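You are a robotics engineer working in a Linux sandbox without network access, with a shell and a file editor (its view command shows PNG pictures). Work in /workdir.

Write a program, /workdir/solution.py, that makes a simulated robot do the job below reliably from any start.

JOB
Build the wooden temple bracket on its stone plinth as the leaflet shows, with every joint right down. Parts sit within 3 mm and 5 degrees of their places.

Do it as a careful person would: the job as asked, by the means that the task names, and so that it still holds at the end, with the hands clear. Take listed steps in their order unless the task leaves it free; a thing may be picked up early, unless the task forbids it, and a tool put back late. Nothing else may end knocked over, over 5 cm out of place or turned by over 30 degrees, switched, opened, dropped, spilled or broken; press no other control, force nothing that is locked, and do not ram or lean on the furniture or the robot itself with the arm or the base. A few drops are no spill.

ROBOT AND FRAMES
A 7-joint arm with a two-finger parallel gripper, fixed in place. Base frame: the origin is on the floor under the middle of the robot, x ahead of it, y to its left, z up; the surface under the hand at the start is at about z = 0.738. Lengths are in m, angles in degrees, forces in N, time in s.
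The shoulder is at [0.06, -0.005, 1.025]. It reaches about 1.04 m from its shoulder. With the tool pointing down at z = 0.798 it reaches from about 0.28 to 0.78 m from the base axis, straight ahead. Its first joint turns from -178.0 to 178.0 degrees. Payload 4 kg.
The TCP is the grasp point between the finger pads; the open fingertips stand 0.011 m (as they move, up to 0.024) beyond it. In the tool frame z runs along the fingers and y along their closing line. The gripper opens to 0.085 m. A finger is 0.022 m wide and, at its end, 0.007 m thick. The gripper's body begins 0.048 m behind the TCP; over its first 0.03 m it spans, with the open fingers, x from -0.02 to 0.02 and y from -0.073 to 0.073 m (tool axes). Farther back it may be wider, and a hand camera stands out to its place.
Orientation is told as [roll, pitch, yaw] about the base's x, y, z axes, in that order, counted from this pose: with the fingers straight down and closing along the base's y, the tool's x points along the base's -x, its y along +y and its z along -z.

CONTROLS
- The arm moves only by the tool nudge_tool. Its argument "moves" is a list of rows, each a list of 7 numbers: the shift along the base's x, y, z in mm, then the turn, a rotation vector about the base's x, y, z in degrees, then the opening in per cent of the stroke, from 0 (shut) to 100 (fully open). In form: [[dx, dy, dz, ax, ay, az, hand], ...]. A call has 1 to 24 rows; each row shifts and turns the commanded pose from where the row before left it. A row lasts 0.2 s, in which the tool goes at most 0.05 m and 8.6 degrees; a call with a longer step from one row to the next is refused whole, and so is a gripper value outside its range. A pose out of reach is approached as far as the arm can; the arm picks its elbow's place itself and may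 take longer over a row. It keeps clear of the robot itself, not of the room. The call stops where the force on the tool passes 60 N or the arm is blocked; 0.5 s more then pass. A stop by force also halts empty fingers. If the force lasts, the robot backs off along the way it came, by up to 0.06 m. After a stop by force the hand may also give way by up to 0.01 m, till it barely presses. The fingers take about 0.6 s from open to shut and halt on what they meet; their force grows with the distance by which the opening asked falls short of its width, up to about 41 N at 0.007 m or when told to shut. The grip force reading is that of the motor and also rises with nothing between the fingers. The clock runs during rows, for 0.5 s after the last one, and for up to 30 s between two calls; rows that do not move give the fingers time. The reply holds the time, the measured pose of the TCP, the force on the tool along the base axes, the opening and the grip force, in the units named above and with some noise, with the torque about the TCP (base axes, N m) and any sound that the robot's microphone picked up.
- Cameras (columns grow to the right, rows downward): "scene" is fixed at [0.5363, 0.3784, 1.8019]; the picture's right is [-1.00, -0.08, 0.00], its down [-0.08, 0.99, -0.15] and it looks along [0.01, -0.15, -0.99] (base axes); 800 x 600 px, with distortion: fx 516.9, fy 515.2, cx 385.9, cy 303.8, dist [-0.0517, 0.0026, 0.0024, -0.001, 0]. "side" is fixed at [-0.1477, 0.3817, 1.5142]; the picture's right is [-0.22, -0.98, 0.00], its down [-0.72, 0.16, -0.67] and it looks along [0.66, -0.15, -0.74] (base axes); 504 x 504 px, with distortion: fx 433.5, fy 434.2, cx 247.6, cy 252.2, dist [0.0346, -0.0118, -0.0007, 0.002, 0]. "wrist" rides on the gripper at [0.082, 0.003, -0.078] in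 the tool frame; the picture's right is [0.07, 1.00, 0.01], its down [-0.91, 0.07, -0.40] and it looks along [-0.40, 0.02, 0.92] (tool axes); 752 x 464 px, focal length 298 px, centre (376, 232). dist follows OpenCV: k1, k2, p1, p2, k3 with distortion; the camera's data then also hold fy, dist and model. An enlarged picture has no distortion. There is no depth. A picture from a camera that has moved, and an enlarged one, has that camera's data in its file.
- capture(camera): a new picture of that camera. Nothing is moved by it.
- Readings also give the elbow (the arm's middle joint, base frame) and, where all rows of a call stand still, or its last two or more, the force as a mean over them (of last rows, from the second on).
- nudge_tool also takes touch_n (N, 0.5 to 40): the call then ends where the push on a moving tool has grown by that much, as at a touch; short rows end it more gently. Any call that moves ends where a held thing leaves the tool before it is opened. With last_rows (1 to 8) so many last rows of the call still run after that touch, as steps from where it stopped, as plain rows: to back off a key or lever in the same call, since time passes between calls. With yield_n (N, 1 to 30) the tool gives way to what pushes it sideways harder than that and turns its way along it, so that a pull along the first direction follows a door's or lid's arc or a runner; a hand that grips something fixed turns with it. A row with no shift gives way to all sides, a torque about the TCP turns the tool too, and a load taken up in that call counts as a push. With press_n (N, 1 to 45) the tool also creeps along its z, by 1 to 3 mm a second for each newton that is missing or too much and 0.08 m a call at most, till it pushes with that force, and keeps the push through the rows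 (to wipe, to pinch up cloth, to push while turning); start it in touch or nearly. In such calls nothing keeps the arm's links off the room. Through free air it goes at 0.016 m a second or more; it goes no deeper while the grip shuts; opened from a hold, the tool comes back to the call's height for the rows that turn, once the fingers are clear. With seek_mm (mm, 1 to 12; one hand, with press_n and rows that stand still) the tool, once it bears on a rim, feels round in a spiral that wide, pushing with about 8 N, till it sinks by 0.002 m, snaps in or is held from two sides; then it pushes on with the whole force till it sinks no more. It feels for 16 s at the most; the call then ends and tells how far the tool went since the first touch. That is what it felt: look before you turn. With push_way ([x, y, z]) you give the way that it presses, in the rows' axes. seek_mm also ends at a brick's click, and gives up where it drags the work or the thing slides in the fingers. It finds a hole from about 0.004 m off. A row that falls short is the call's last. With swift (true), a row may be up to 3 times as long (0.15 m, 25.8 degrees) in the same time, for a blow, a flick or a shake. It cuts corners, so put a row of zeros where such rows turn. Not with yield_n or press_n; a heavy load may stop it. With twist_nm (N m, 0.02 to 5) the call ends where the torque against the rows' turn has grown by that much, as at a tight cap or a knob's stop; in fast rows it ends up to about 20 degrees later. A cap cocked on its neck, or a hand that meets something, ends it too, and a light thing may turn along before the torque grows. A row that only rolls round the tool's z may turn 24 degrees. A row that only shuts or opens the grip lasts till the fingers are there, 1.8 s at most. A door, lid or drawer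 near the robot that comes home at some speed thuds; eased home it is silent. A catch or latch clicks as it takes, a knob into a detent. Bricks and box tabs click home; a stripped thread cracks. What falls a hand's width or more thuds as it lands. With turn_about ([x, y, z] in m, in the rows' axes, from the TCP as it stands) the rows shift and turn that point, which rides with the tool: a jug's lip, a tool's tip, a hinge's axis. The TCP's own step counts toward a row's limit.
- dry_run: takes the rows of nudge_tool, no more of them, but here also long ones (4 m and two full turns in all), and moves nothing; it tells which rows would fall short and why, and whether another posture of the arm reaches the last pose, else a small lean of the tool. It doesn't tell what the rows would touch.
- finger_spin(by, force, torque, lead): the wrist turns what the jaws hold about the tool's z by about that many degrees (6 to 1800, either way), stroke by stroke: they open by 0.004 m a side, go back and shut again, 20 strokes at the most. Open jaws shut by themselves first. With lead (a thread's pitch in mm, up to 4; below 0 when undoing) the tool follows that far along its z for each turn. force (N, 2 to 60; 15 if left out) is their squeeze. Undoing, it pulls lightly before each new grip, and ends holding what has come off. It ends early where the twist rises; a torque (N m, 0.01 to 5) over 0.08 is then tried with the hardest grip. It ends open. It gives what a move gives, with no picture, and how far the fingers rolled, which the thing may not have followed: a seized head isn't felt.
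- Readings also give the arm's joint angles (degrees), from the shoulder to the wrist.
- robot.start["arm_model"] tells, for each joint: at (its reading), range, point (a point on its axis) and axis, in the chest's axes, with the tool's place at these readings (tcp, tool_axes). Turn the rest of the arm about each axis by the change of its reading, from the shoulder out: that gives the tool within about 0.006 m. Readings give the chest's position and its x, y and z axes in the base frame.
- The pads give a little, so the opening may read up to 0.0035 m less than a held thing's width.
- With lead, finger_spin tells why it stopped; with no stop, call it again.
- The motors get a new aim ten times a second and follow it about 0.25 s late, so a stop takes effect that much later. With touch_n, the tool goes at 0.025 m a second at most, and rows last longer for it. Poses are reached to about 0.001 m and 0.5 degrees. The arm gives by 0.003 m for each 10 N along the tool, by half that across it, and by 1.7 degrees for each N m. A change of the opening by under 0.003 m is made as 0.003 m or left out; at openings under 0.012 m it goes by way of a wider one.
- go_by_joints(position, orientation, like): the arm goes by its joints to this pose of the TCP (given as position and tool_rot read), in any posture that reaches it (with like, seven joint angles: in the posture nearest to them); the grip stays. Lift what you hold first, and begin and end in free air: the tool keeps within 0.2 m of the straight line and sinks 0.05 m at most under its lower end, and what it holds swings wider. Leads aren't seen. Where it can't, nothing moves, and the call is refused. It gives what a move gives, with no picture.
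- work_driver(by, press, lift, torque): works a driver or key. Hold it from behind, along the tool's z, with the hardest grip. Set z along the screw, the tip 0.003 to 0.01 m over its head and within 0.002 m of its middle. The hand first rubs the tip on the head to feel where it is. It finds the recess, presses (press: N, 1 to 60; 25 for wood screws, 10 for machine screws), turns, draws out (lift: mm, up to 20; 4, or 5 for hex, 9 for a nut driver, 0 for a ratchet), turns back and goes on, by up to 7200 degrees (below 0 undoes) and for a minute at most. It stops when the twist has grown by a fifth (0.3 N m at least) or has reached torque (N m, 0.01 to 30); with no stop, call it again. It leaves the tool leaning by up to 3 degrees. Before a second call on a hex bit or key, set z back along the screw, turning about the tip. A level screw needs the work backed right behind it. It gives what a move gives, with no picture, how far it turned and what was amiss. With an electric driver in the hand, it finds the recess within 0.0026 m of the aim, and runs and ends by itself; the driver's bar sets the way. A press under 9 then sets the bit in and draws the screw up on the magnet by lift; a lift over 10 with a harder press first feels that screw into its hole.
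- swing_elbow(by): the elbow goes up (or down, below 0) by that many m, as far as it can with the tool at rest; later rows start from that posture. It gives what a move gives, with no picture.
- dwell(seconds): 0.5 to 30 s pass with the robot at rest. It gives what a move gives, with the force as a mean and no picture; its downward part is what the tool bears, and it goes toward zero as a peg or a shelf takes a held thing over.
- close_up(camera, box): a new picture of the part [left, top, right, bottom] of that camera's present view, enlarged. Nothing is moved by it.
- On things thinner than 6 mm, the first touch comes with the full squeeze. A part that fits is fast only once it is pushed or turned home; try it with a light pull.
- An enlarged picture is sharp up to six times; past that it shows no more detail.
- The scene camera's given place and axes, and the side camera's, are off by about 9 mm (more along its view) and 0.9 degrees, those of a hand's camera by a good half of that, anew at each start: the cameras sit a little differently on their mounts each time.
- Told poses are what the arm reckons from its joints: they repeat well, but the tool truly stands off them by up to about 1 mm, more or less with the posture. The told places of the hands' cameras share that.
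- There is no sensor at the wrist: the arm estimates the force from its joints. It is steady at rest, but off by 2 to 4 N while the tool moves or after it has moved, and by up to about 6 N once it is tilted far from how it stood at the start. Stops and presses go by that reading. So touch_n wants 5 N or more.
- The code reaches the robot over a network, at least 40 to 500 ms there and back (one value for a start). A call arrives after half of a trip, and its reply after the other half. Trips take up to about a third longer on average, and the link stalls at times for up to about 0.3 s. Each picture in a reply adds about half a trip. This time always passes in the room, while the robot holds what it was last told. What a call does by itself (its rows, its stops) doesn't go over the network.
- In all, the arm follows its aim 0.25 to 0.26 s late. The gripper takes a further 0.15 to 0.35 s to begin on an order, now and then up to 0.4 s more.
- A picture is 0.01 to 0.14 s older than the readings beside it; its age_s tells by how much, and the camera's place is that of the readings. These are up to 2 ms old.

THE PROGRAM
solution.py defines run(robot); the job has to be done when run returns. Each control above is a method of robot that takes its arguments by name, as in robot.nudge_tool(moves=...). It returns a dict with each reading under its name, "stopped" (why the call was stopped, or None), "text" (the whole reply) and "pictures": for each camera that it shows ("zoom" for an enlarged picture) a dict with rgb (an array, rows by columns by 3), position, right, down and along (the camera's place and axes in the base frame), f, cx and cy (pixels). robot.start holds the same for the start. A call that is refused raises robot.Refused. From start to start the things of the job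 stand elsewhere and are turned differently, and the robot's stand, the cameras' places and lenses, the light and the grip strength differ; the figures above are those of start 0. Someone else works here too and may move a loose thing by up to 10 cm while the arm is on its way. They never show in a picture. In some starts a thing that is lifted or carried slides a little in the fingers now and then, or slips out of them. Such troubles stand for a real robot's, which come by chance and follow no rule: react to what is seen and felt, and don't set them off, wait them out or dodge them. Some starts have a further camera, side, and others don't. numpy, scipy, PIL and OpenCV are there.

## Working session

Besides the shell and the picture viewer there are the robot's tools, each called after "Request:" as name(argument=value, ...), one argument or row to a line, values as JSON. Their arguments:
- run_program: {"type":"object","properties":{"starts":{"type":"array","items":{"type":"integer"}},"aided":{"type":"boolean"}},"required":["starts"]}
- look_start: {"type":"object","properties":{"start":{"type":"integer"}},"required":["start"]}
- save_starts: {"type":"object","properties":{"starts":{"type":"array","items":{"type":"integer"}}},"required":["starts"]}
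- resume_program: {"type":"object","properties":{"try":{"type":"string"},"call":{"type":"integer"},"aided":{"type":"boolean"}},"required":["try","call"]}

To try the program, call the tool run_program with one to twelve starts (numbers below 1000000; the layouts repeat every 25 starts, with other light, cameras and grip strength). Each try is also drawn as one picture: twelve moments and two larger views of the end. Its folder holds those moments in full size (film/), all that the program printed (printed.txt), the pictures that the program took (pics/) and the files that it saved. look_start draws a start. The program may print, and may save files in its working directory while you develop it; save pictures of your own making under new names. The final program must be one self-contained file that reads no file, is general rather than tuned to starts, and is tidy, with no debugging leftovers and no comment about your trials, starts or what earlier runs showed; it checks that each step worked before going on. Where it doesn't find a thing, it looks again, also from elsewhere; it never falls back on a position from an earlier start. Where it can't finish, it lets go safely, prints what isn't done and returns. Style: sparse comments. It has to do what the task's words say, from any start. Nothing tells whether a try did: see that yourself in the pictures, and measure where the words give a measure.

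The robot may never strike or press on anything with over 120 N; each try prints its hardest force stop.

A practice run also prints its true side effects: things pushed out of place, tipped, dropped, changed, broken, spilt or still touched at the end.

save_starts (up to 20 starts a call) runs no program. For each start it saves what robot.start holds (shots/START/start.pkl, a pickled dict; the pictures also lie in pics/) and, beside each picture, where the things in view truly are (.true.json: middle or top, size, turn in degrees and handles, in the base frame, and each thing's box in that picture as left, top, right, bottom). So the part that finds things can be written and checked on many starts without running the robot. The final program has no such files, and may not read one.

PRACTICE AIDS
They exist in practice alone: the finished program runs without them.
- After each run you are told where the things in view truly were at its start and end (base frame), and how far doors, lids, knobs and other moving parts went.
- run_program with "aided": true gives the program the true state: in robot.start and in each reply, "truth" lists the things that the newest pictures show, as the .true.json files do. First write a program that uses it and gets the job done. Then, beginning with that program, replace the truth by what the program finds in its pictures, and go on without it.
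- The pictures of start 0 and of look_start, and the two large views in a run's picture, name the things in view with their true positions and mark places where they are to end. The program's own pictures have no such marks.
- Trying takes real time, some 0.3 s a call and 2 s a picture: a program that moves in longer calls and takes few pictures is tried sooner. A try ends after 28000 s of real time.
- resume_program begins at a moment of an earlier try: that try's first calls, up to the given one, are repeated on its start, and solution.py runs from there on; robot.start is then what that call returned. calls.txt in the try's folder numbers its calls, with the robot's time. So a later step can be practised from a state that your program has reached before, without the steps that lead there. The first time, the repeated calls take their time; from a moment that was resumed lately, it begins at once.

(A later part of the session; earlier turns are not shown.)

```bash
cd /workdir; cat dev/ed.py; cat src/e_plan.py
```

```text
import glob
def rep(a,b,n=1):
    hits=[f for f in sorted(glob.glob('/workdir/src/*.py')) if a in open(f).read()]
    assert len(hits)==1,(hits,a)
    s=open(hits[0]).read(); assert s.count(a)==n,(s.count(a),a)
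    open(hits[0],'w').write(s.replace(a,b))
def redef(name,new):
    """replace a def (any indent) by name"""
    import re
    hits=[]
    for f in sorted(glob.glob('/workdir/src/*.py')):
        L=open(f).read().split('\n')
        for i,l in enumerate(L):
            if re.match(r'\s*(def|class) '+name+r'[(:]',l): hits.append((f,L,i))
    assert len(hits)==1,(name,len(hits))
    f,L,i=hits[0]; ind=len(L[i])-len(L[i].lstrip()); j=i+1
    while j<len(L) and (not L[j].strip() or len(L[j])-len(L[j].lstrip())>ind): j+=1
    while not L[j-1].strip(): j-=1
    if not new:
        while j<len(L)-1 and not L[j].strip(): j+=1
    open(f,'w').write('\n'.join(L[:i]+(new.strip('\n').split('\n') if new else [])+L[j:]))


@functools.lru_cache(None)
def fingers(opening):
    return Solids(finger_boxes(opening))


@functools.lru_cache(None)
def envelope(kind, scale):
    return Solids([scale * SHAPES[kind].bounds])


class Space:
    """What the hand and its load have to keep clear of."""

    def __init__(self, arm, table, points, clutter):
        self.arm, self.table = arm, table
        self.points = np.vstack([clutter, points])
        self.doubt = np.zeros(len(self.points))
        self.doubt[:len(clutter)] = np.where(clutter[:, 2] > table + 70, 18, 10)

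    def passage(self, solids, pose, margin, ray):
        offsets = self.points - apply(pose, solids.middle)
        share = np.clip(offsets @ ray / (ray @ ray), 0, 1)
        near = np.linalg.norm(offsets - share[:, None] * ray, axis=1) < solids.radius + margin + self.doubt
        if not near.any():
            return 0.0
        points = apply(inverse(pose), self.points[near])
        margins = margin + np.clip(margin / 3, 0, 1) * self.doubt[near, None]
        return solids.crossings(points, -ray @ pose[:3, :3], margins).max()

    def roofed(self, part):
        """Whether some of the tower hangs over a part, or nearly."""
        high = (self.doubt == 0) & (self.points[:, 2] > max(self.table + 75, part.bounds[:, 2].max() + 25))
        return envelope(part.kind, 1.0).crossings(part.local(self.points[high]), -500 * part.pose[2, :3], 7).any()

    def sunk(self, tool, opening, margin, load=None):
        """By how much the hand or its load is nearer to the table than the margin."""
        bodies = [(fingers(round(opening)), 0), (self.arm.housing, 3)] + [(load, 0)] * bool(load)
        return max(0, *(self.table + margin + more - apply(tool, body.corners)[:, 2].min() for body, more in bodies))

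    def blocked(self, tool, opening, margin, load=None, ray=500 * Z):
        """How far the hand must go along the ray till nothing more is in its way; 0 where all is free."""
        bodies = [(fingers(round(opening)), tool, margin), (self.arm.housing, tool, margin + 3)]
        if load is not None:
            bodies.append((envelope(load.kind, load.scale), tool @ load.pose, 1.5 * margin - 6))
        if posture := self.arm.posture(tool):
            wrist = self.arm.wrist(tool)
            bodies.append((self.arm.forearm, frame(wrist) @ turn_between(Z, posture[0] - wrist), margin))
        share = max(self.passage(*body, ray) for body in bodies)
        return max(self.sunk(tool, opening, margin), share * np.linalg.norm(ray))

    def route(self, start, goal, opening, load):
        """Poses up to the goal that pass over all that is on the way, no higher than need be."""
        shift = goal[:3, 3] - start[:3, 3]
        for swing in sorted(wrap(heading(goal[:, 1]) - heading(start[:, 1])) + span(360, 360), key=abs)[:2]:
            rest = turn_of(inverse(turn(swing * Z) @ start) @ goal)
            n = 1 + int(max(np.linalg.norm(shift) / 24, np.hypot(swing, np.linalg.norm(rest)) / 7.5))
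            line = [frame(start[:3, 3] + t * shift, (turn(t * swing * Z) @ start @ turn(t * rest))[:3, :3])
                    for t in np.linspace(0, 1, 2 * n + 1)]
            margins = np.minimum(11, 1 + 4 * (n - np.abs(span(n, 1))))
            lifts, slope = np.zeros(len(line)), np.linspace(0, shift[2], len(line))
            for _ in range(6):
                poses = [self.arm.leaned(raised(pose, lift), 70) for pose, lift in zip(line, lifts)]
                if any(pose is None for pose in poses):
                    break
                if np.abs(np.diff([self.arm.posture(pose)[1] for pose in poses])).max() > 90:
                    break
                more = np.array([max(self.blocked(p, opening, m, load), self.sunk(p, opening, 3.5 * m - 3, load))
                                 for p, m in zip(poses, margins)])
                if more.max() < 1:
                    return poses[::2] + [goal]
                heights = slope + np.maximum(lifts, ndimage.maximum_filter1d((lifts + more + 2) * (more > 0), 5))
                lifts = np.minimum(np.maximum.accumulate(heights), np.maximum.accumulate(heights[::-1])[::-1]) - slope
        raise Trouble("no free way for the hand")

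    def workable(self, tool, rise, lean=0):
        """The lean that the arm needs to work at a pose and to rise from it; None if it can't."""
        poses = [self.arm.leaned(tool, lean), self.arm.leaned(raised(tool, rise), 1.5 * lean)]
        if any(pose is None or abs(self.arm.posture(pose)[1]) > 172 for pose in poses):
            return None
        return np.linalg.norm(turn_of(poses[1] @ inverse(tool)))

    def room(self, tool, width, load, ray):
        """The widest of a few gaps that the fingers can keep to a part here; None if there's no room."""
        for gap, margin in ((7, 3), (4.5, 2.5), (3, 1.5), (1.8, 0.5)):
            if not self.blocked(tool, width + 2 * gap, margin, load, ray):
                return gap
        return None


NIP = 8.5
GRIP_DEPTHS = {"column": (24,), "large cross block": (22,), "small cross block": (16,), "grooved block": (15, 11),
               "short blue arm": (10,), "short green arm": (10,), "long blue arm": (13, 9),
               "long green arm": (13, 9), "blue beam": (10, 7), "green beam": (13, 10, 7)}


class Grasp:
    def __init__(self, part, tool, width, depth, cost):
        self.part, self.hold = part, inverse(tool) @ part.pose
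        self.width, self.depth, self.cost = width, depth, cost
        self.gap, self.way = None, Z

    @property
    def tool(self):
        return self.part.pose @ inverse(self.hold)

    def backed(self, distance):
        return frame(distance * self.way) @ self.tool

    def attitudes(self):
        """Attitudes in which the part can be set down from this grasp, the most upright first."""
        now, is_bar = frame(axes=self.part.pose[:3, :3]), self.part.shape.is_bar
        closing, along = self.hold[1:3, :3]
        level = unit(np.cross(closing, Z))
        ups = [Z, -Z, level, -level] if abs(closing[2]) < 0.5 else [X, -X, Y, -Y]
        found = [turn_between(apply(now, up), Z) @ now for up in ups
                 if up @ along < -0.38 and not (is_bar and abs(up[0]) > 0.5)]
        # A bar that is only nipped can be tipped half over on its edge, and pushed the rest of the way.
        if is_bar and self.depth == NIP and abs(along[0]) < 0.1:
            found += [a for a in (found[0] @ turn(40 * X), found[0] @ turn(-40 * X)) if tilt_of(a) < tilt_of(found[0])]
        return sorted(found, key=tilt_of)


def grasps(part):
    """Ways to take a part by two of its sides, each with a cost for how far it is from the handiest."""
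    axes = part.pose[:3, :3].T
    closings = [sign * axis for axis in axes for sign in (1, -1)]
    if part.kind == "column":
        level = unit(np.cross(axes[2], Z) + 1e-3 * axes[0])
        closings = [apply(turn(a * axes[2]), level) for a in range(0, 360, 30 if abs(axes[2, 2]) > 0.9 else 180)]
    for closing in closings:
        if abs(closing[2]) > 0.6:
            continue
        down = unit(closing * closing[2] - Z)
        square = frame(part.world(part.shape.body.middle), np.c_[np.cross(closing, down), closing, down])
        length, width, height = np.ptp(apply(inverse(square), part.world(part.shape.body.corners)), axis=0)
        if width > 62:
            continue
        # Off the middle, the fingers miss an arm's notch and the camera sees a beam's end.
        offsets = {0: 0.0, -7: 3.0, 7: 3.0} if "block" in part.kind else {0: 0.0}
        if "arm" in part.kind:
            offsets = {-27: 0.0, 27: 0.4} | ({-42: 0.7, 42: 0.9, -60: 2.0, 60: 2.0} if length > 150 else {})
        elif "beam" in part.kind:
            offsets = {30: 0.0, 42: 0.4, 0: 0.8, -30: 0.6, -44: 0.8, 55: 1.2, -56: 1.4}
        depths = [depth * part.scale for depth in GRIP_DEPTHS[part.kind]]
        if tilt_of(part.pose) > 45:
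            depths = [12, NIP] if part.shape.is_bar else [height / 2 + 14, height / 2 + 9, height / 2 + 4]
        for (offset, cost), pitch, (shallow, depth) in itertools.product(
                offsets.items(), (15, 0, 30, -15, 45, -30, -38, 53, 60, 66), enumerate(depths)):
            depth = min(depth, height - 3.5)
            sine, cosine = np.sin(np.radians(abs(pitch))), np.cos(np.radians(pitch))
            pad = (offset * part.scale, 0, depth - height / 2 - 11 * sine - 6 * cosine)
            tool = square @ frame(pad) @ turn(pitch * Y) @ frame((6 - fingertip(width)) * Z)
            yield Grasp(part, tool, width, depth, cost + ((pitch - 8) / 25) ** 2 + shallow * (1 + 2 * sine))


def cheapest(candidates, judge):
    """The candidate with the least whole cost; judge gives its further cost and a result, or None."""
    best = np.inf, None, None
    for candidate in sorted(candidates, key=lambda c: c.cost):
        if candidate.cost >= best[0] - 0.25:
            break
        verdict = judge(candidate)
        if verdict and candidate.cost + verdict[0] < best[0]:
            best = candidate.cost + verdict[0], candidate, verdict[1]
    return best


class Seat:
    """A part's place over the plinth, whose plaque faces -y. It sinks in by entry, and its joints guide it for bite."""

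    def __init__(self, step, kind, x, y, z, yaw, entry):
        self.step, self.kind, self.entry = step, kind, entry
        self.model = Part(kind, frame((x, y, z)) @ turn(yaw * Z), 1.0)
        self.central = not (x or y)
        self.bite = entry / 2 if "green" in kind else entry
        self.part, self.joints, self.tries = None, {}, 0


def leaflet():
    def ring(radius, yaw):
        return [(radius * x, radius * y, yaw + 90 * abs(y)) for x, y in ((1, 0), (-1, 0), (0, 1), (0, -1))]

    middle, across = [(0, 0, 0)], [(0, 0, 90)]
    steps = [("plinth", 0, 0, middle), ("column", BOSS, 14, middle), ("large cross block", 86, 10, middle),
             ("short blue arm", 104, 12, middle), ("short green arm", 104, 24, across),
             ("small cross block", 128, 6, middle), ("grooved block", 128, 6, ring(INNER, 0)),
             ("long blue arm", 140, 8, middle), ("long green arm", 140, 24, across),
             ("grooved block", 164, 6, ring(OUTER, 90)),
             ("blue beam", 176, 8, ring(OUTER, 90)[2:]), ("green beam", 176, 20, ring(OUTER, 90)[:2])]
    seats = [Seat(number, kind, x, y, z, yaw, entry)
             for number, (kind, z, entry, places) in enumerate(steps, 1) for x, y, yaw in places]
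    for lower, upper in itertools.combinations(seats, 2):
        skin = upper.model.world(upper.model.shape.skin)
        touching = skin[lower.model.shape.distance(lower.model.local(skin)) < 0.05]
        if len(touching) > 3:
            upper.joints[lower] = np.array([touching.min(0), touching.max(0)])
    return seats
```

```bash
cd /workdir; cat src/f_site.py
```

```text
class Site:
    """What is known of the table, the loose parts and the tower."""

    def __init__(self, arm):
        self.arm, self.seats = arm, leaflet()
        self.loose, self.held, self.clutter = [], None, np.zeros((0, 3))
        self.table, self.scale, self.area = 738.0, 1.0, None
        self.hints, self.shunned, self.refuted, self.palette = [], [], [], None
        self.doubt, self.rearranged, self.searching, self.truings = False, True, False, 0
        scene = arm.first["scene"]
        self.bearing = heading(scene.ground(scene.centre, self.table) - arm.shoulder)
        self.table_points = fan(np.r_[arm.shoulder[:2], self.table], self.bearing + span(26, 2), range(440, 700, 15))

    @property
    def plinth(self):
        return self.seats[0].part

    @property
    def tower(self):
        return [seat.part for seat in self.seats if seat.part]

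    @property
    def parts(self):
        return self.tower + self.loose

    def missing(self):
        needed = collections.Counter(seat.kind for seat in self.seats if not seat.part)
        return needed - collections.Counter(part.kind for part in self.loose + [self.held] if part)

    def nominal(self, seat):
        pose = seat.model.pose
        return Part(seat.kind, self.plinth.pose @ frame(self.scale * pose[:3, 3], pose[:3, :3]), self.scale)

    def target(self, seat):
        """Where a part must go to meet the parts below as they really sit, as square as their play allows."""
        part = self.nominal(seat)
        points = self.plinth.world([patch.mean(0) for patch in seat.joints.values()])
        motions = [lower.part.pose @ inverse(self.nominal(lower).pose) for lower in seat.joints]
        shifts = np.array([apply(motion, point) - point for motion, point in zip(motions, points)])
        levers = (points - points.mean(0)) * (1, 1, 0)
        if np.abs(levers).max() > 20:
            yaw = np.degrees(np.cross(levers, shifts)[:, 2].sum() / (levers ** 2).sum())
            play = 0.0 if "beam" in seat.kind else 0.3
        else:
            yaw, play = np.mean([turn_of(motion)[2] for motion in motions]), 2.0
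        yaw -= np.clip(yaw, -play, play)
        shift, along = shifts.mean(0), part.pose[:3, 0]
        if seat.kind == "blue beam":
            shift += along * (along @ (self.shift_of(seat.step - 1) - shift))
        return part.at(frame(shift) @ about(points.mean(0), turn(yaw * Z)) @ part.pose)

    def shift_of(self, step):
        """How far the parts of a step sit off their nominal places."""
        shifts = [seat.part.centre - self.nominal(seat).centre for seat in self.seats if seat.step == step and seat.part]
        return np.mean(shifts or [0 * Z], axis=0)

    def space(self, without=None, also=()):
        clutter = self.clutter
        # A part that is unaccounted for may lie anywhere on the tower.
        if self.searching:
            ghosts = [self.nominal(seat) for seat in self.seats if seat.part or seat.tries]
            clutter = np.vstack([clutter] + [part.world(part.shape.skin[::8]) + 30 * Z for part in ghosts])
        points = [part.world(part.shape.skin) for part in self.parts + list(also) if part is not without]
        points = np.vstack([np.zeros((0, 3))] + points)
        if without:
            points = points[~without.holds(points)]
        return Space(self.arm, self.table, points, clutter)

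    def buried(self, part):
        """Whether another part lies on this one or close over it."""
        return any(cover(part, other) > cover(other, part) for other in self.parts)

    def is_aloft(self, part):
        return part.centre[2] > self.table + 75

    def is_ready(self, part):
        return tilt_of(part.pose) < 3 and part.pose[2, 3] < self.table + 3

    def overhead(self, tool):
        """A pose high over the table, on the tool's side, with the wrist in the middle of its range."""
        azimuth = self.bearing + np.clip(heading(tool[:3, 3] - self.arm.shoulder) - self.bearing, -50, 50)
        return pointing(fan(np.r_[self.arm.shoulder[:2], self.table + 330], [azimuth], [450])[0], azimuth + 180, 20)

    def travel(self, goal, opening=None):
        arm, space = self.arm, self.space()
        if arm.strained:
            self.unwind(self.overhead(arm.aim))
        widest = arm.opening if opening is None else max(arm.opening, opening)
        try:
            poses = space.route(arm.aim, goal, widest, self.held)
        except Trouble:
            DEBUG and DEBUG('via')
            stops = [arm.aim, self.overhead(arm.aim), self.overhead(goal), goal]
            poses = [pose for a, b in zip(stops, stops[1:]) for pose in space.route(a, b, widest, self.held)]
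        opens = opening is not None and opening > arm.opening + 1
        if opens and not arm.follow([poses.pop(0)]) or not arm.follow(poses, opening, rest=2):
            raise Trouble("the hand was stopped on its way")
        if arm.sags():
            arm.raise_elbow()

    def lookout(self, azimuth):
        """A pose high over the table's near side from which the hand's camera looks across it."""
        azimuth += self.bearing
        out = apply(turn(azimuth * Z), X)
        place = np.r_[self.arm.shoulder[:2], self.table + 300] + 450 * out
        return about(place, turn(30 * np.cross(out, Z))) @ pointing(place, azimuth - 90, 12)

    def unwind(self, goal):
        """Brings the arm from any posture to a high pose; it goes by its joints only when well clear of all."""
        arm = self.arm
        for _ in range(5):
            if arm.strained:
                arm.follow([arm.aim @ turn(np.sign(arm.joints[6]) * 10 * Z)])
                arm.raise_elbow()
            above = self.overhead(arm.aim)[:3, 3]
            if arm.pose[2, 3] > above[2] - (10 if self.held else 75):
                return arm.jump(goal)
            high = arm.leaned(frame(above) @ turn_between(arm.aim[:3, 2], -Z) @ frame(axes=arm.aim[:3, :3]), 45)
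            arm.follow(self.space().route(arm.aim, high, arm.opening, self.held))
        raise Trouble("the arm is at the end of a joint")

    def vantage(self, target, side, distance, slant):
        """A free pose from which the hand's camera sees the target from that side, or None."""
        eye = target + distance * apply(turn(side * Z) @ turn(slant * Y), Z)
        space = self.space()
        for twist, off in itertools.product((0, 25, -25, 180, 90, -90), (20, 33, 8)):
            tool = turn((side + 180) * Z) @ DOWN @ turn(-slant * Y) @ turn(twist * Z) @ turn(off * Y)
            tool = frame(eye - apply(tool, self.arm.camera[:3, 3])) @ tool
            if space.workable(tool, 0) is not None and not space.blocked(tool, STROKE, 18):
                return tool
        return None

    def view_from(self, target, side, distance, slant):
        tool = self.vantage(target, side, distance, slant)
        if tool is None:
            return []
        self.travel(tool, STROKE)
        return [self.arm.picture("wrist")]

    def survey(self):
        arm, sweep = self.arm, []
        self.seats[0].part, self.loose = None, []
        self.unwind(self.lookout(-50))
        for azimuth in range(-50, 51, 10):
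            arm.follow([self.lookout(azimuth)], STROKE, rest=2)
            sweep.append(arm.picture("wrist"))
        self.seats[0].part = find_plinth(sweep, self.table_points)
        if not self.plinth:
            raise Trouble("the plinth is not to be seen")
        self.clutter = find_clutter(sweep, self.table)
        views = sweep + self.circle_plinth()
        self.calibrate_on_plinth(views)
        self.clutter = find_clutter(sweep, self.table)
        self.aim_scene_camera()
        self.look_round()
        self.calibrate_on_parts(views)
        self.find_front(views)
        self.clear_clutter(self.parts)
        area = Delaunay([part.centre[:2] for part in self.parts])
        self.palette = Palette(views, self.parts, self.table_points)
        for part in [part for part in self.loose if not self.bears_out(views, part, self.parts)]:
            self.lose(part)
        self.area = area
        self.find_missing()

    def clear_clutter(self, parts):
        for part in parts:
            self.clutter = self.clutter[(np.abs(part.local(self.clutter)) > part.shape.high + (14, 14, 45)).any(1)]
        self.clutter = crowded(self.clutter)

    def circle_plinth(self):
        centre, views = self.plinth.centre, []
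        back = heading(self.arm.shoulder - centre)
        for side, distance, slant in ((-25, 290, 15), (-45, 220, 35), (-100, 230, 30), (-150, 300, 0),
                                      (-190, 220, 15), (-250, 230, 30), (-290, 300, 20), (-325, 220, 35)):
            views += self.view_from(centre, back + side, distance, slant)
        return views

    def calibrate_on_plinth(self, views):
        plinth, used = self.plinth, []
        for view in views:
            found = plinths_in(view, grey_of(view, self.table_points), plinth.pose[:3, 3], 45)
            if seen := max(found, key=lambda part: part.quality, default=None):
                view.drift = plinth.centre - view.eye - (seen.centre - view.eye) * plinth.scale / seen.scale
                used.append(view)
        freedoms = [loose(plinth, 15, 3, 15), ScaleFreedom([plinth], 0.05),
                    MountFreedom(self.arm.mounts["wrist"], [5, 5, 7, 0.6, 0.6, 0.6])]
        fit(used, [plinth], freedoms + [DriftFreedom([view], 0.3) for view in used], rounds=(2.5, 1.5, 0.8, 0.4))
        DEBUG and DEBUG('plinth', len(used), plinth.quality, np.abs([view.drift for view in used]).max())
        if len(used) < 6 or views[-1] not in used or np.abs([view.drift for view in used]).max() > 3:
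            raise Trouble("the views of the plinth don't agree")
        self.table, self.scale = plinth.pose[2, 3], plinth.scale

    def aim_scene_camera(self):
        self.travel(self.lookout(-45))
        view, foot = self.arm.picture("scene"), self.plinth.pose[:3, 3]
        if seen := list(tenons_in(view, grey_of(view, self.table_points), foot, 80)):
            aim_camera(view, np.array([min(seen, key=lambda other: np.linalg.norm(other - foot))]), foot[None])

    def calibrate_on_parts(self, views):
        seen = {part: part.centre for part in self.parts}
        search(views, Freedom(self.loose, self.plinth.pose, [1] * 6), [30, 30, 0, 0, 0, 1.5], 3)
        for part in self.loose:
            settle(views, part, self.parts, 9)
        parts = [self.plinth] + [part for part in self.loose if part.quality > 0.55]
        freedoms = [Freedom(self.parts, np.eye(4), [0, 0, 3, 0, 0, 0]), ScaleFreedom(self.loose, 0.02),
                    ScaleFreedom([self.plinth], 0.02), MountFreedom(self.arm.mounts["wrist"], [3, 3, 3, 0.4, 0.4, 0.4])]
        freedoms += [loose(part, 3, 3) for part in parts] + [DriftFreedom([view], 0.15) for view in views]
        fit(views, parts, freedoms, self.parts, rounds=(1.2, 0.6, 0.4))
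        self.table, self.scale = self.plinth.pose[2, 3], parts[-1].scale * 1.0025
        for part in self.parts:
            part.scale = self.scale
        aim_camera(self.arm.first["scene"], np.array([seen[p] for p in parts]), np.array([p.centre for p in parts]))
        DEBUG and DEBUG('calibrated', self.table, self.scale, np.sort([p.quality for p in self.loose]), self.missing())

    def find_front(self, views):
        """Turns the plinth's frame so that the plaque faces its -y."""
        plinth = self.plinth
        for side, slant in [(None, 0)] + list(itertools.product(range(4), (40, 30))):
            if side is not None:
                views = self.view_from(plinth.centre, heading(plinth.pose[:, 0]) + 90 * side - 90, 260, slant)
            shares = np.nan_to_num(plaque_shares(plinth, views, self.table_points, self.loose))
            DEBUG and DEBUG('plaque', shares)
            if shares.max() > 0.6:
                plinth.pose = plinth.pose @ turn(90 * shares.argmax() * Z)
                return
        raise Trouble("the plinth's plaque is not to be seen")

    def lose(self, part):
        self.loose.remove(part)
        self.hints.append(part.centre)

    def views_of(self, centre, radius):
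        """Three pictures of a place, from sides that lie far apart and have it in sight."""
        back, options, chosen, views = heading(self.arm.shoulder - centre) + 11 * len(self.refuted) % 30, [], [], []
        marks = centre + box(span(radius / 3, radius / 6), span(radius / 3, radius / 6), [0])
        for side, slant in itertools.product(range(-180, 180, 30), (15, 33, 48)):
            for extra in (0, 60, 130):
                if (tool := self.vantage(centre, back + side, 165 + 0.7 * radius + extra, slant)) is not None:
                    view = self.arm.preview("wrist", tool)
                    merit = view.shows(marks, self.tower).mean() - extra / 500 - abs(slant - 33) / 70
                    options.append((merit, unit(view.eye - centre), side, tool))
                    break
        for _ in range(min(3, len(options))):
            chosen.append(max(options, key=lambda o: o[0] + 1.5 * min([0.8] + [np.linalg.norm(o[1] - c[1]) for c in chosen])))
        for *_, tool in sorted(chosen, key=lambda option: option[2]):
            with contextlib.suppress(Trouble):
                self.travel(tool, STROKE)
                views.append(self.arm.look(fan(centre, range(0, 360, 30), [radius])))
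        return views

    def bears_out(self, views, part, others):
        """Whether some views show a part that was fitted to them; from afar its colour tells more than its edges."""
        return part.quality > (0.27 if colour_agreement(views, self.palette.grey, part, others) > 0.8 else 0.55)

    def check_loose(self, views, centre, radius):
        for part in [part for part in self.loose if np.linalg.norm(part.centre - centre) < radius]:
            twin, others = part.at(part.pose), [p for p in self.parts if p is not part]
            settle(views, twin, others, 4)
            moved = mismatch(twin, part) > 2
            if twin.evidence > 30 and (moved and twin.quality < 0.55 or not self.bears_out(views, twin, others)):
                DEBUG and DEBUG('gone', part.kind, twin.quality, twin.evidence)
                self.lose(part)
            elif twin.evidence > 30 and moved:
                part.pose = twin.pose

    def refit(self, part, views):
        twin = part.at(part.pose)
        fit(views, [twin], [loose(twin, 2, 2, 2, 2)], [p for p in self.parts if p is not part])
        DEBUG and DEBUG('sits', part.kind, twin.quality, twin.evidence, twin.centre - part.centre, (twin.bounds - part.bounds)[:, 2].max())
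        return twin

    def sits(self, part, views, least=0.6):
        """Whether a part of the tower is there and right down."""
        twin = self.refit(part, views)
        lifts = (twin.bounds - part.bounds)[:, 2]
        return twin.evidence < 20 or twin.quality > least and lifts.mean() < 2 and lifts.max() < 3.5

    def fit_tower(self, views, twins, freedoms, others, rounds=(1.0, 0.4)):
        """Fits stand-ins for the parts in some seats, each free within the play of its joints."""
        ties = [Tie(twins[upper], twins[lower], upper.model.local(patch), lower.model.local(patch))
                for upper in twins for lower, patch in upper.joints.items() if lower in twins]
        plays = [loose(twin, 1, 1.5) for seat, twin in twins.items() if seat.joints]
        fit(views, list(twins.values()), freedoms + plays, others, rounds, ties)

    def follow_plinth(self, views):
        """Finds the plinth, and what stands on it, again if it has been pushed or moved."""
        def tried(motion):
            twins = {seat: seat.part.at(motion @ seat.part.pose) for seat in self.seats if seat.part}
            whole = Freedom(twins.values(), frame(twins[base].centre), [3, 3, 0, 0, 0, 2])
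            return search(views, whole, [12, 12, 0, 0, 0, 6], 2.5), twins, whole

        base = self.seats[0]
        score, twins, whole = tried(np.eye(4))
        if score < 0.25:
            motions = [frame(shift) @ about(self.plinth.centre, turn(yaw * Z))
                       for shift in box(span(96, 24), span(96, 24), [0]) for yaw in span(36, 12)]
            _, twins, whole = max(map(tried, motions), key=lambda result: result[0])
        drifts = [DriftFreedom([view], 0.5) for view in views]
        self.fit_tower(views, twins, [whole] + drifts, self.loose, (2, 1, 0.4))
        DEBUG and DEBUG('  fitted', score, twins[base].centre - self.plinth.centre, [v.drift for v in views], [p.quality for p in whole.parts], view=views, parts=whole.parts)
        moved = mismatch(twins[base], self.plinth) > 2.5
        if not moved or twins[base].quality > 0.45:
            back = (self.plinth.centre - twins[base].centre) * (not moved)
            for seat, twin in list(twins.items())[0 if moved else 1:]:
                seat.part.pose = frame(back) @ twin.pose
            for drift in drifts:
                drift.advance(back)
        return twins

    def check_tower(self):
        """Strikes those parts off the tower, from the top down, that no longer sit in their places."""
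        def sound(seat):
            if self.buried(seat.part) and seat.kind != "blue beam":
                return seat.central or twins[seat].quality > 0.3 or twins[seat].evidence < 20
            return self.sits(seat.part, views, 0.33 if self.missing() else seat.part.shape.fair_match)

        top = max(part.bounds[:, 2].max() for part in self.tower)
        views = self.views_of(np.r_[self.plinth.centre[:2], 0.2 * self.table + 0.8 * top], 145)
        twins, self.doubt = self.follow_plinth(views), False
        for part in list(filter(self.is_aloft, self.loose)):
            self.relocate(part, views)
        for seat in self.seats[:0:-1]:
            if seat.part and not sound(seat):
                self.unseat(seat, views)
        self.count_in()
        return views

    def unseat(self, seat, views):
        """Makes a seated part, and all that rest on it, count as loose."""
        for upper in self.seats:
            if upper.part and seat in upper.joints:
                self.unseat(upper, views)
        DEBUG and DEBUG('TROUBLE', 'unseat', seat.kind)
        self.loose.append(seat.part)
        seat.part = None
        self.relocate(self.loose[-1], views)

    def count_in(self):
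        """Makes the loose parts that sit right down in their places count as seated."""
        for seat, part in itertools.product(self.seats, list(self.loose)):
            if not seat.part and seat.kind == part.kind and all(lower.part for lower in seat.joints):
                offsets = part.bounds - part.at(nearest(alike(self.target(seat)), part.pose)).bounds
                if np.linalg.norm(offsets.mean(0) * (1, 1, 1.4)) < 2.8 and (np.abs(offsets) < (7, 7, 3)).all():
                    seat.part = part.at(raised(levelled(part.pose), -offsets[:, 2].mean()))
                    self.loose.remove(part)
                    DEBUG and DEBUG('FOUND', 'in its seat', part.kind, offsets.mean(0))

    def relocate(self, part, views):
        """Looks for a part on the tower near its last known place."""
        self.lose(part)
        reach = [7, 4, 7, 10, 9, 3] if part.shape.is_bar else [4, 4, 7, 12, 12, 8]
        search(views, Freedom([part], frame(part.centre, part.pose[:3, :3]), [1] * 6), reach, 2.0, self.parts)
        twin = self.refit(part, views)
        if twin.quality > 0.7:
            self.loose.append(twin)

    def wanted(self, colour):
        return [kind for kind in self.missing() if SHAPES[kind].colour == colour]

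    def strays(self, views, colour, centre, radius):
        """Lumps that could be a missing part of this colour, the likeliest first."""
        def refusals(lump):
            return sum(np.linalg.norm(lump.mean(0) - place) < 25 for place in self.refuted)

        def oddness(lump):
            size = np.linalg.norm(lump.std(0)) * 3 ** 0.5
            misfit = min(abs(np.log(size / SHAPES[kind].radius)) for kind in self.wanted(colour))
            on_clutter = np.median(cKDTree(self.clutter).query(lump)[0]) < 15
            return np.linalg.norm(lump.mean(0) - centre) + 150 * (misfit + on_clutter + refusals(lump))

        found = self.wanted(colour) and lumps(views, self.palette, colour, centre, radius, self.table, self.parts)
        return sorted((lump for lump in found if refusals(lump) < 3), key=oddness)

    def take_in(self, part):
        """Adds a part to the loose ones, laid square on the table where it very nearly is so."""
        up = part.pose[:3, np.abs(part.pose[2, :3]).argmax()]
        attitude = turn_between(up * np.sign(up[2]), Z) @ frame(axes=part.pose[:3, :3])
        square = laid(part.kind, self.scale, attitude, np.r_[part.centre[:2], self.table])
        self.rearranged = True
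        self.loose.append(square if mismatch(part, square) < 1.8 else part)
        if self.is_ready(self.loose[-1]):
            self.clear_clutter([part])
        DEBUG and DEBUG('FOUND', part.kind, part.centre, part.quality, tilt_of(part.pose), mismatch(part, square))
        self.count_in()

    def examine(self, point):
        """Looks round a place for the parts that are missing."""
        centre = np.r_[point[:2], self.table + 40]
        views = self.views_of(centre, 200)
        self.check_loose(views, centre, 220)
        if np.linalg.norm(centre - self.plinth.centre) < 220:
            views += self.check_tower()
        for colour in HUES:
            for lump in self.strays(views, colour, centre, 220)[:3]:
                if self.wanted(colour):
                    radius = max(SHAPES[kind].radius for kind in self.wanted(colour)) + 30
                    self.examine_closely(colour, lump.mean(0), radius)

    def examine_closely(self, colour, centre, radius):
        views = self.views_of(centre, radius)
        while found := self.strays(views, colour, centre, radius + 10):
            kinds = self.wanted(colour)
            part = recognise(views, self.palette.grey, found[0], kinds, self.scale, self.table, self.parts)
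            if not part:
                break
            self.take_in(part)
        if self.wanted(colour):
            self.refuted.append(centre)

    def find_missing(self):
        visited, self.searching = [], True
        for wide in (False, True):
            if wide and self.missing():
                self.hints = self.look_round()[:4] + [self.plinth.centre]
            while self.hints and self.missing():
                point = self.hints.pop(0)
                if all(np.linalg.norm((point - other)[:2]) > 45 for other in visited):
                    DEBUG and DEBUG('examine', point, list(self.missing()))
                    visited.append(point)
                    self.examine(point)
        self.hints, self.searching = [], False

    def look_round(self):
        """Looks from above, with the arm to either side; gives places where missing parts may be, the likeliest first."""
        side = np.copysign(45, heading(self.arm.pose[:3, 3] - self.arm.shoulder) - self.bearing)
        first, places = self.plan(self.arm.first["scene"]), []
        for azimuth in (side, -side):
            self.travel(self.lookout(azimuth), STROKE)
            plan = self.look_from_above()
            for colour in filter(self.wanted, HUES):
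                for patch in plan.patches(colour):
                    place, old = plan.place(patch.mean(0)), first.masks[colour][tuple(patch.T[::-1])].mean()
                    places.append((np.linalg.norm(place - self.plinth.centre) + 500 * old, place))
            if not self.missing():
                break
        return [place for _, place in sorted(places, key=lambda p: p[0]) if 380 < np.hypot(*place[:2]) < 1050]

    def plan(self, view):
        return Plan(view, grey_of(view, self.table_points), self.plinth.pose[:3, 3] + 14 * Z, 620, self.parts, self.clutter)

    def look_from_above(self):
        whole, tiles = self.arm.picture("scene"), {}
        size = whole.size // 4

        def close_views(points):
            pixels = whole.project(points)
            low, high = np.clip([(pixels.min(0) - 4) // size, (pixels.max(0) + 4) // size], 0, 3)
            cells = list(itertools.product(*(range(int(a), int(b) + 1) for a, b in zip(low, high))))
            for cell in cells:
                if cell not in tiles:
                    tiles[cell] = self.arm.picture("scene", np.r_[size * cell, size * cell + size])
            return [tiles[cell] for cell in cells]

        plan = self.plan(whole)
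        if self.area is None:
            found = identify(plan, close_views, self.missing(), self.scale, self.table, self.parts)
            for part in sorted(found, key=lambda p: -p.quality):
                if part.kind in self.missing():
                    DEBUG and DEBUG('found', part.kind, part.centre, part.quality)
                    self.loose.append(part)
        return plan
```

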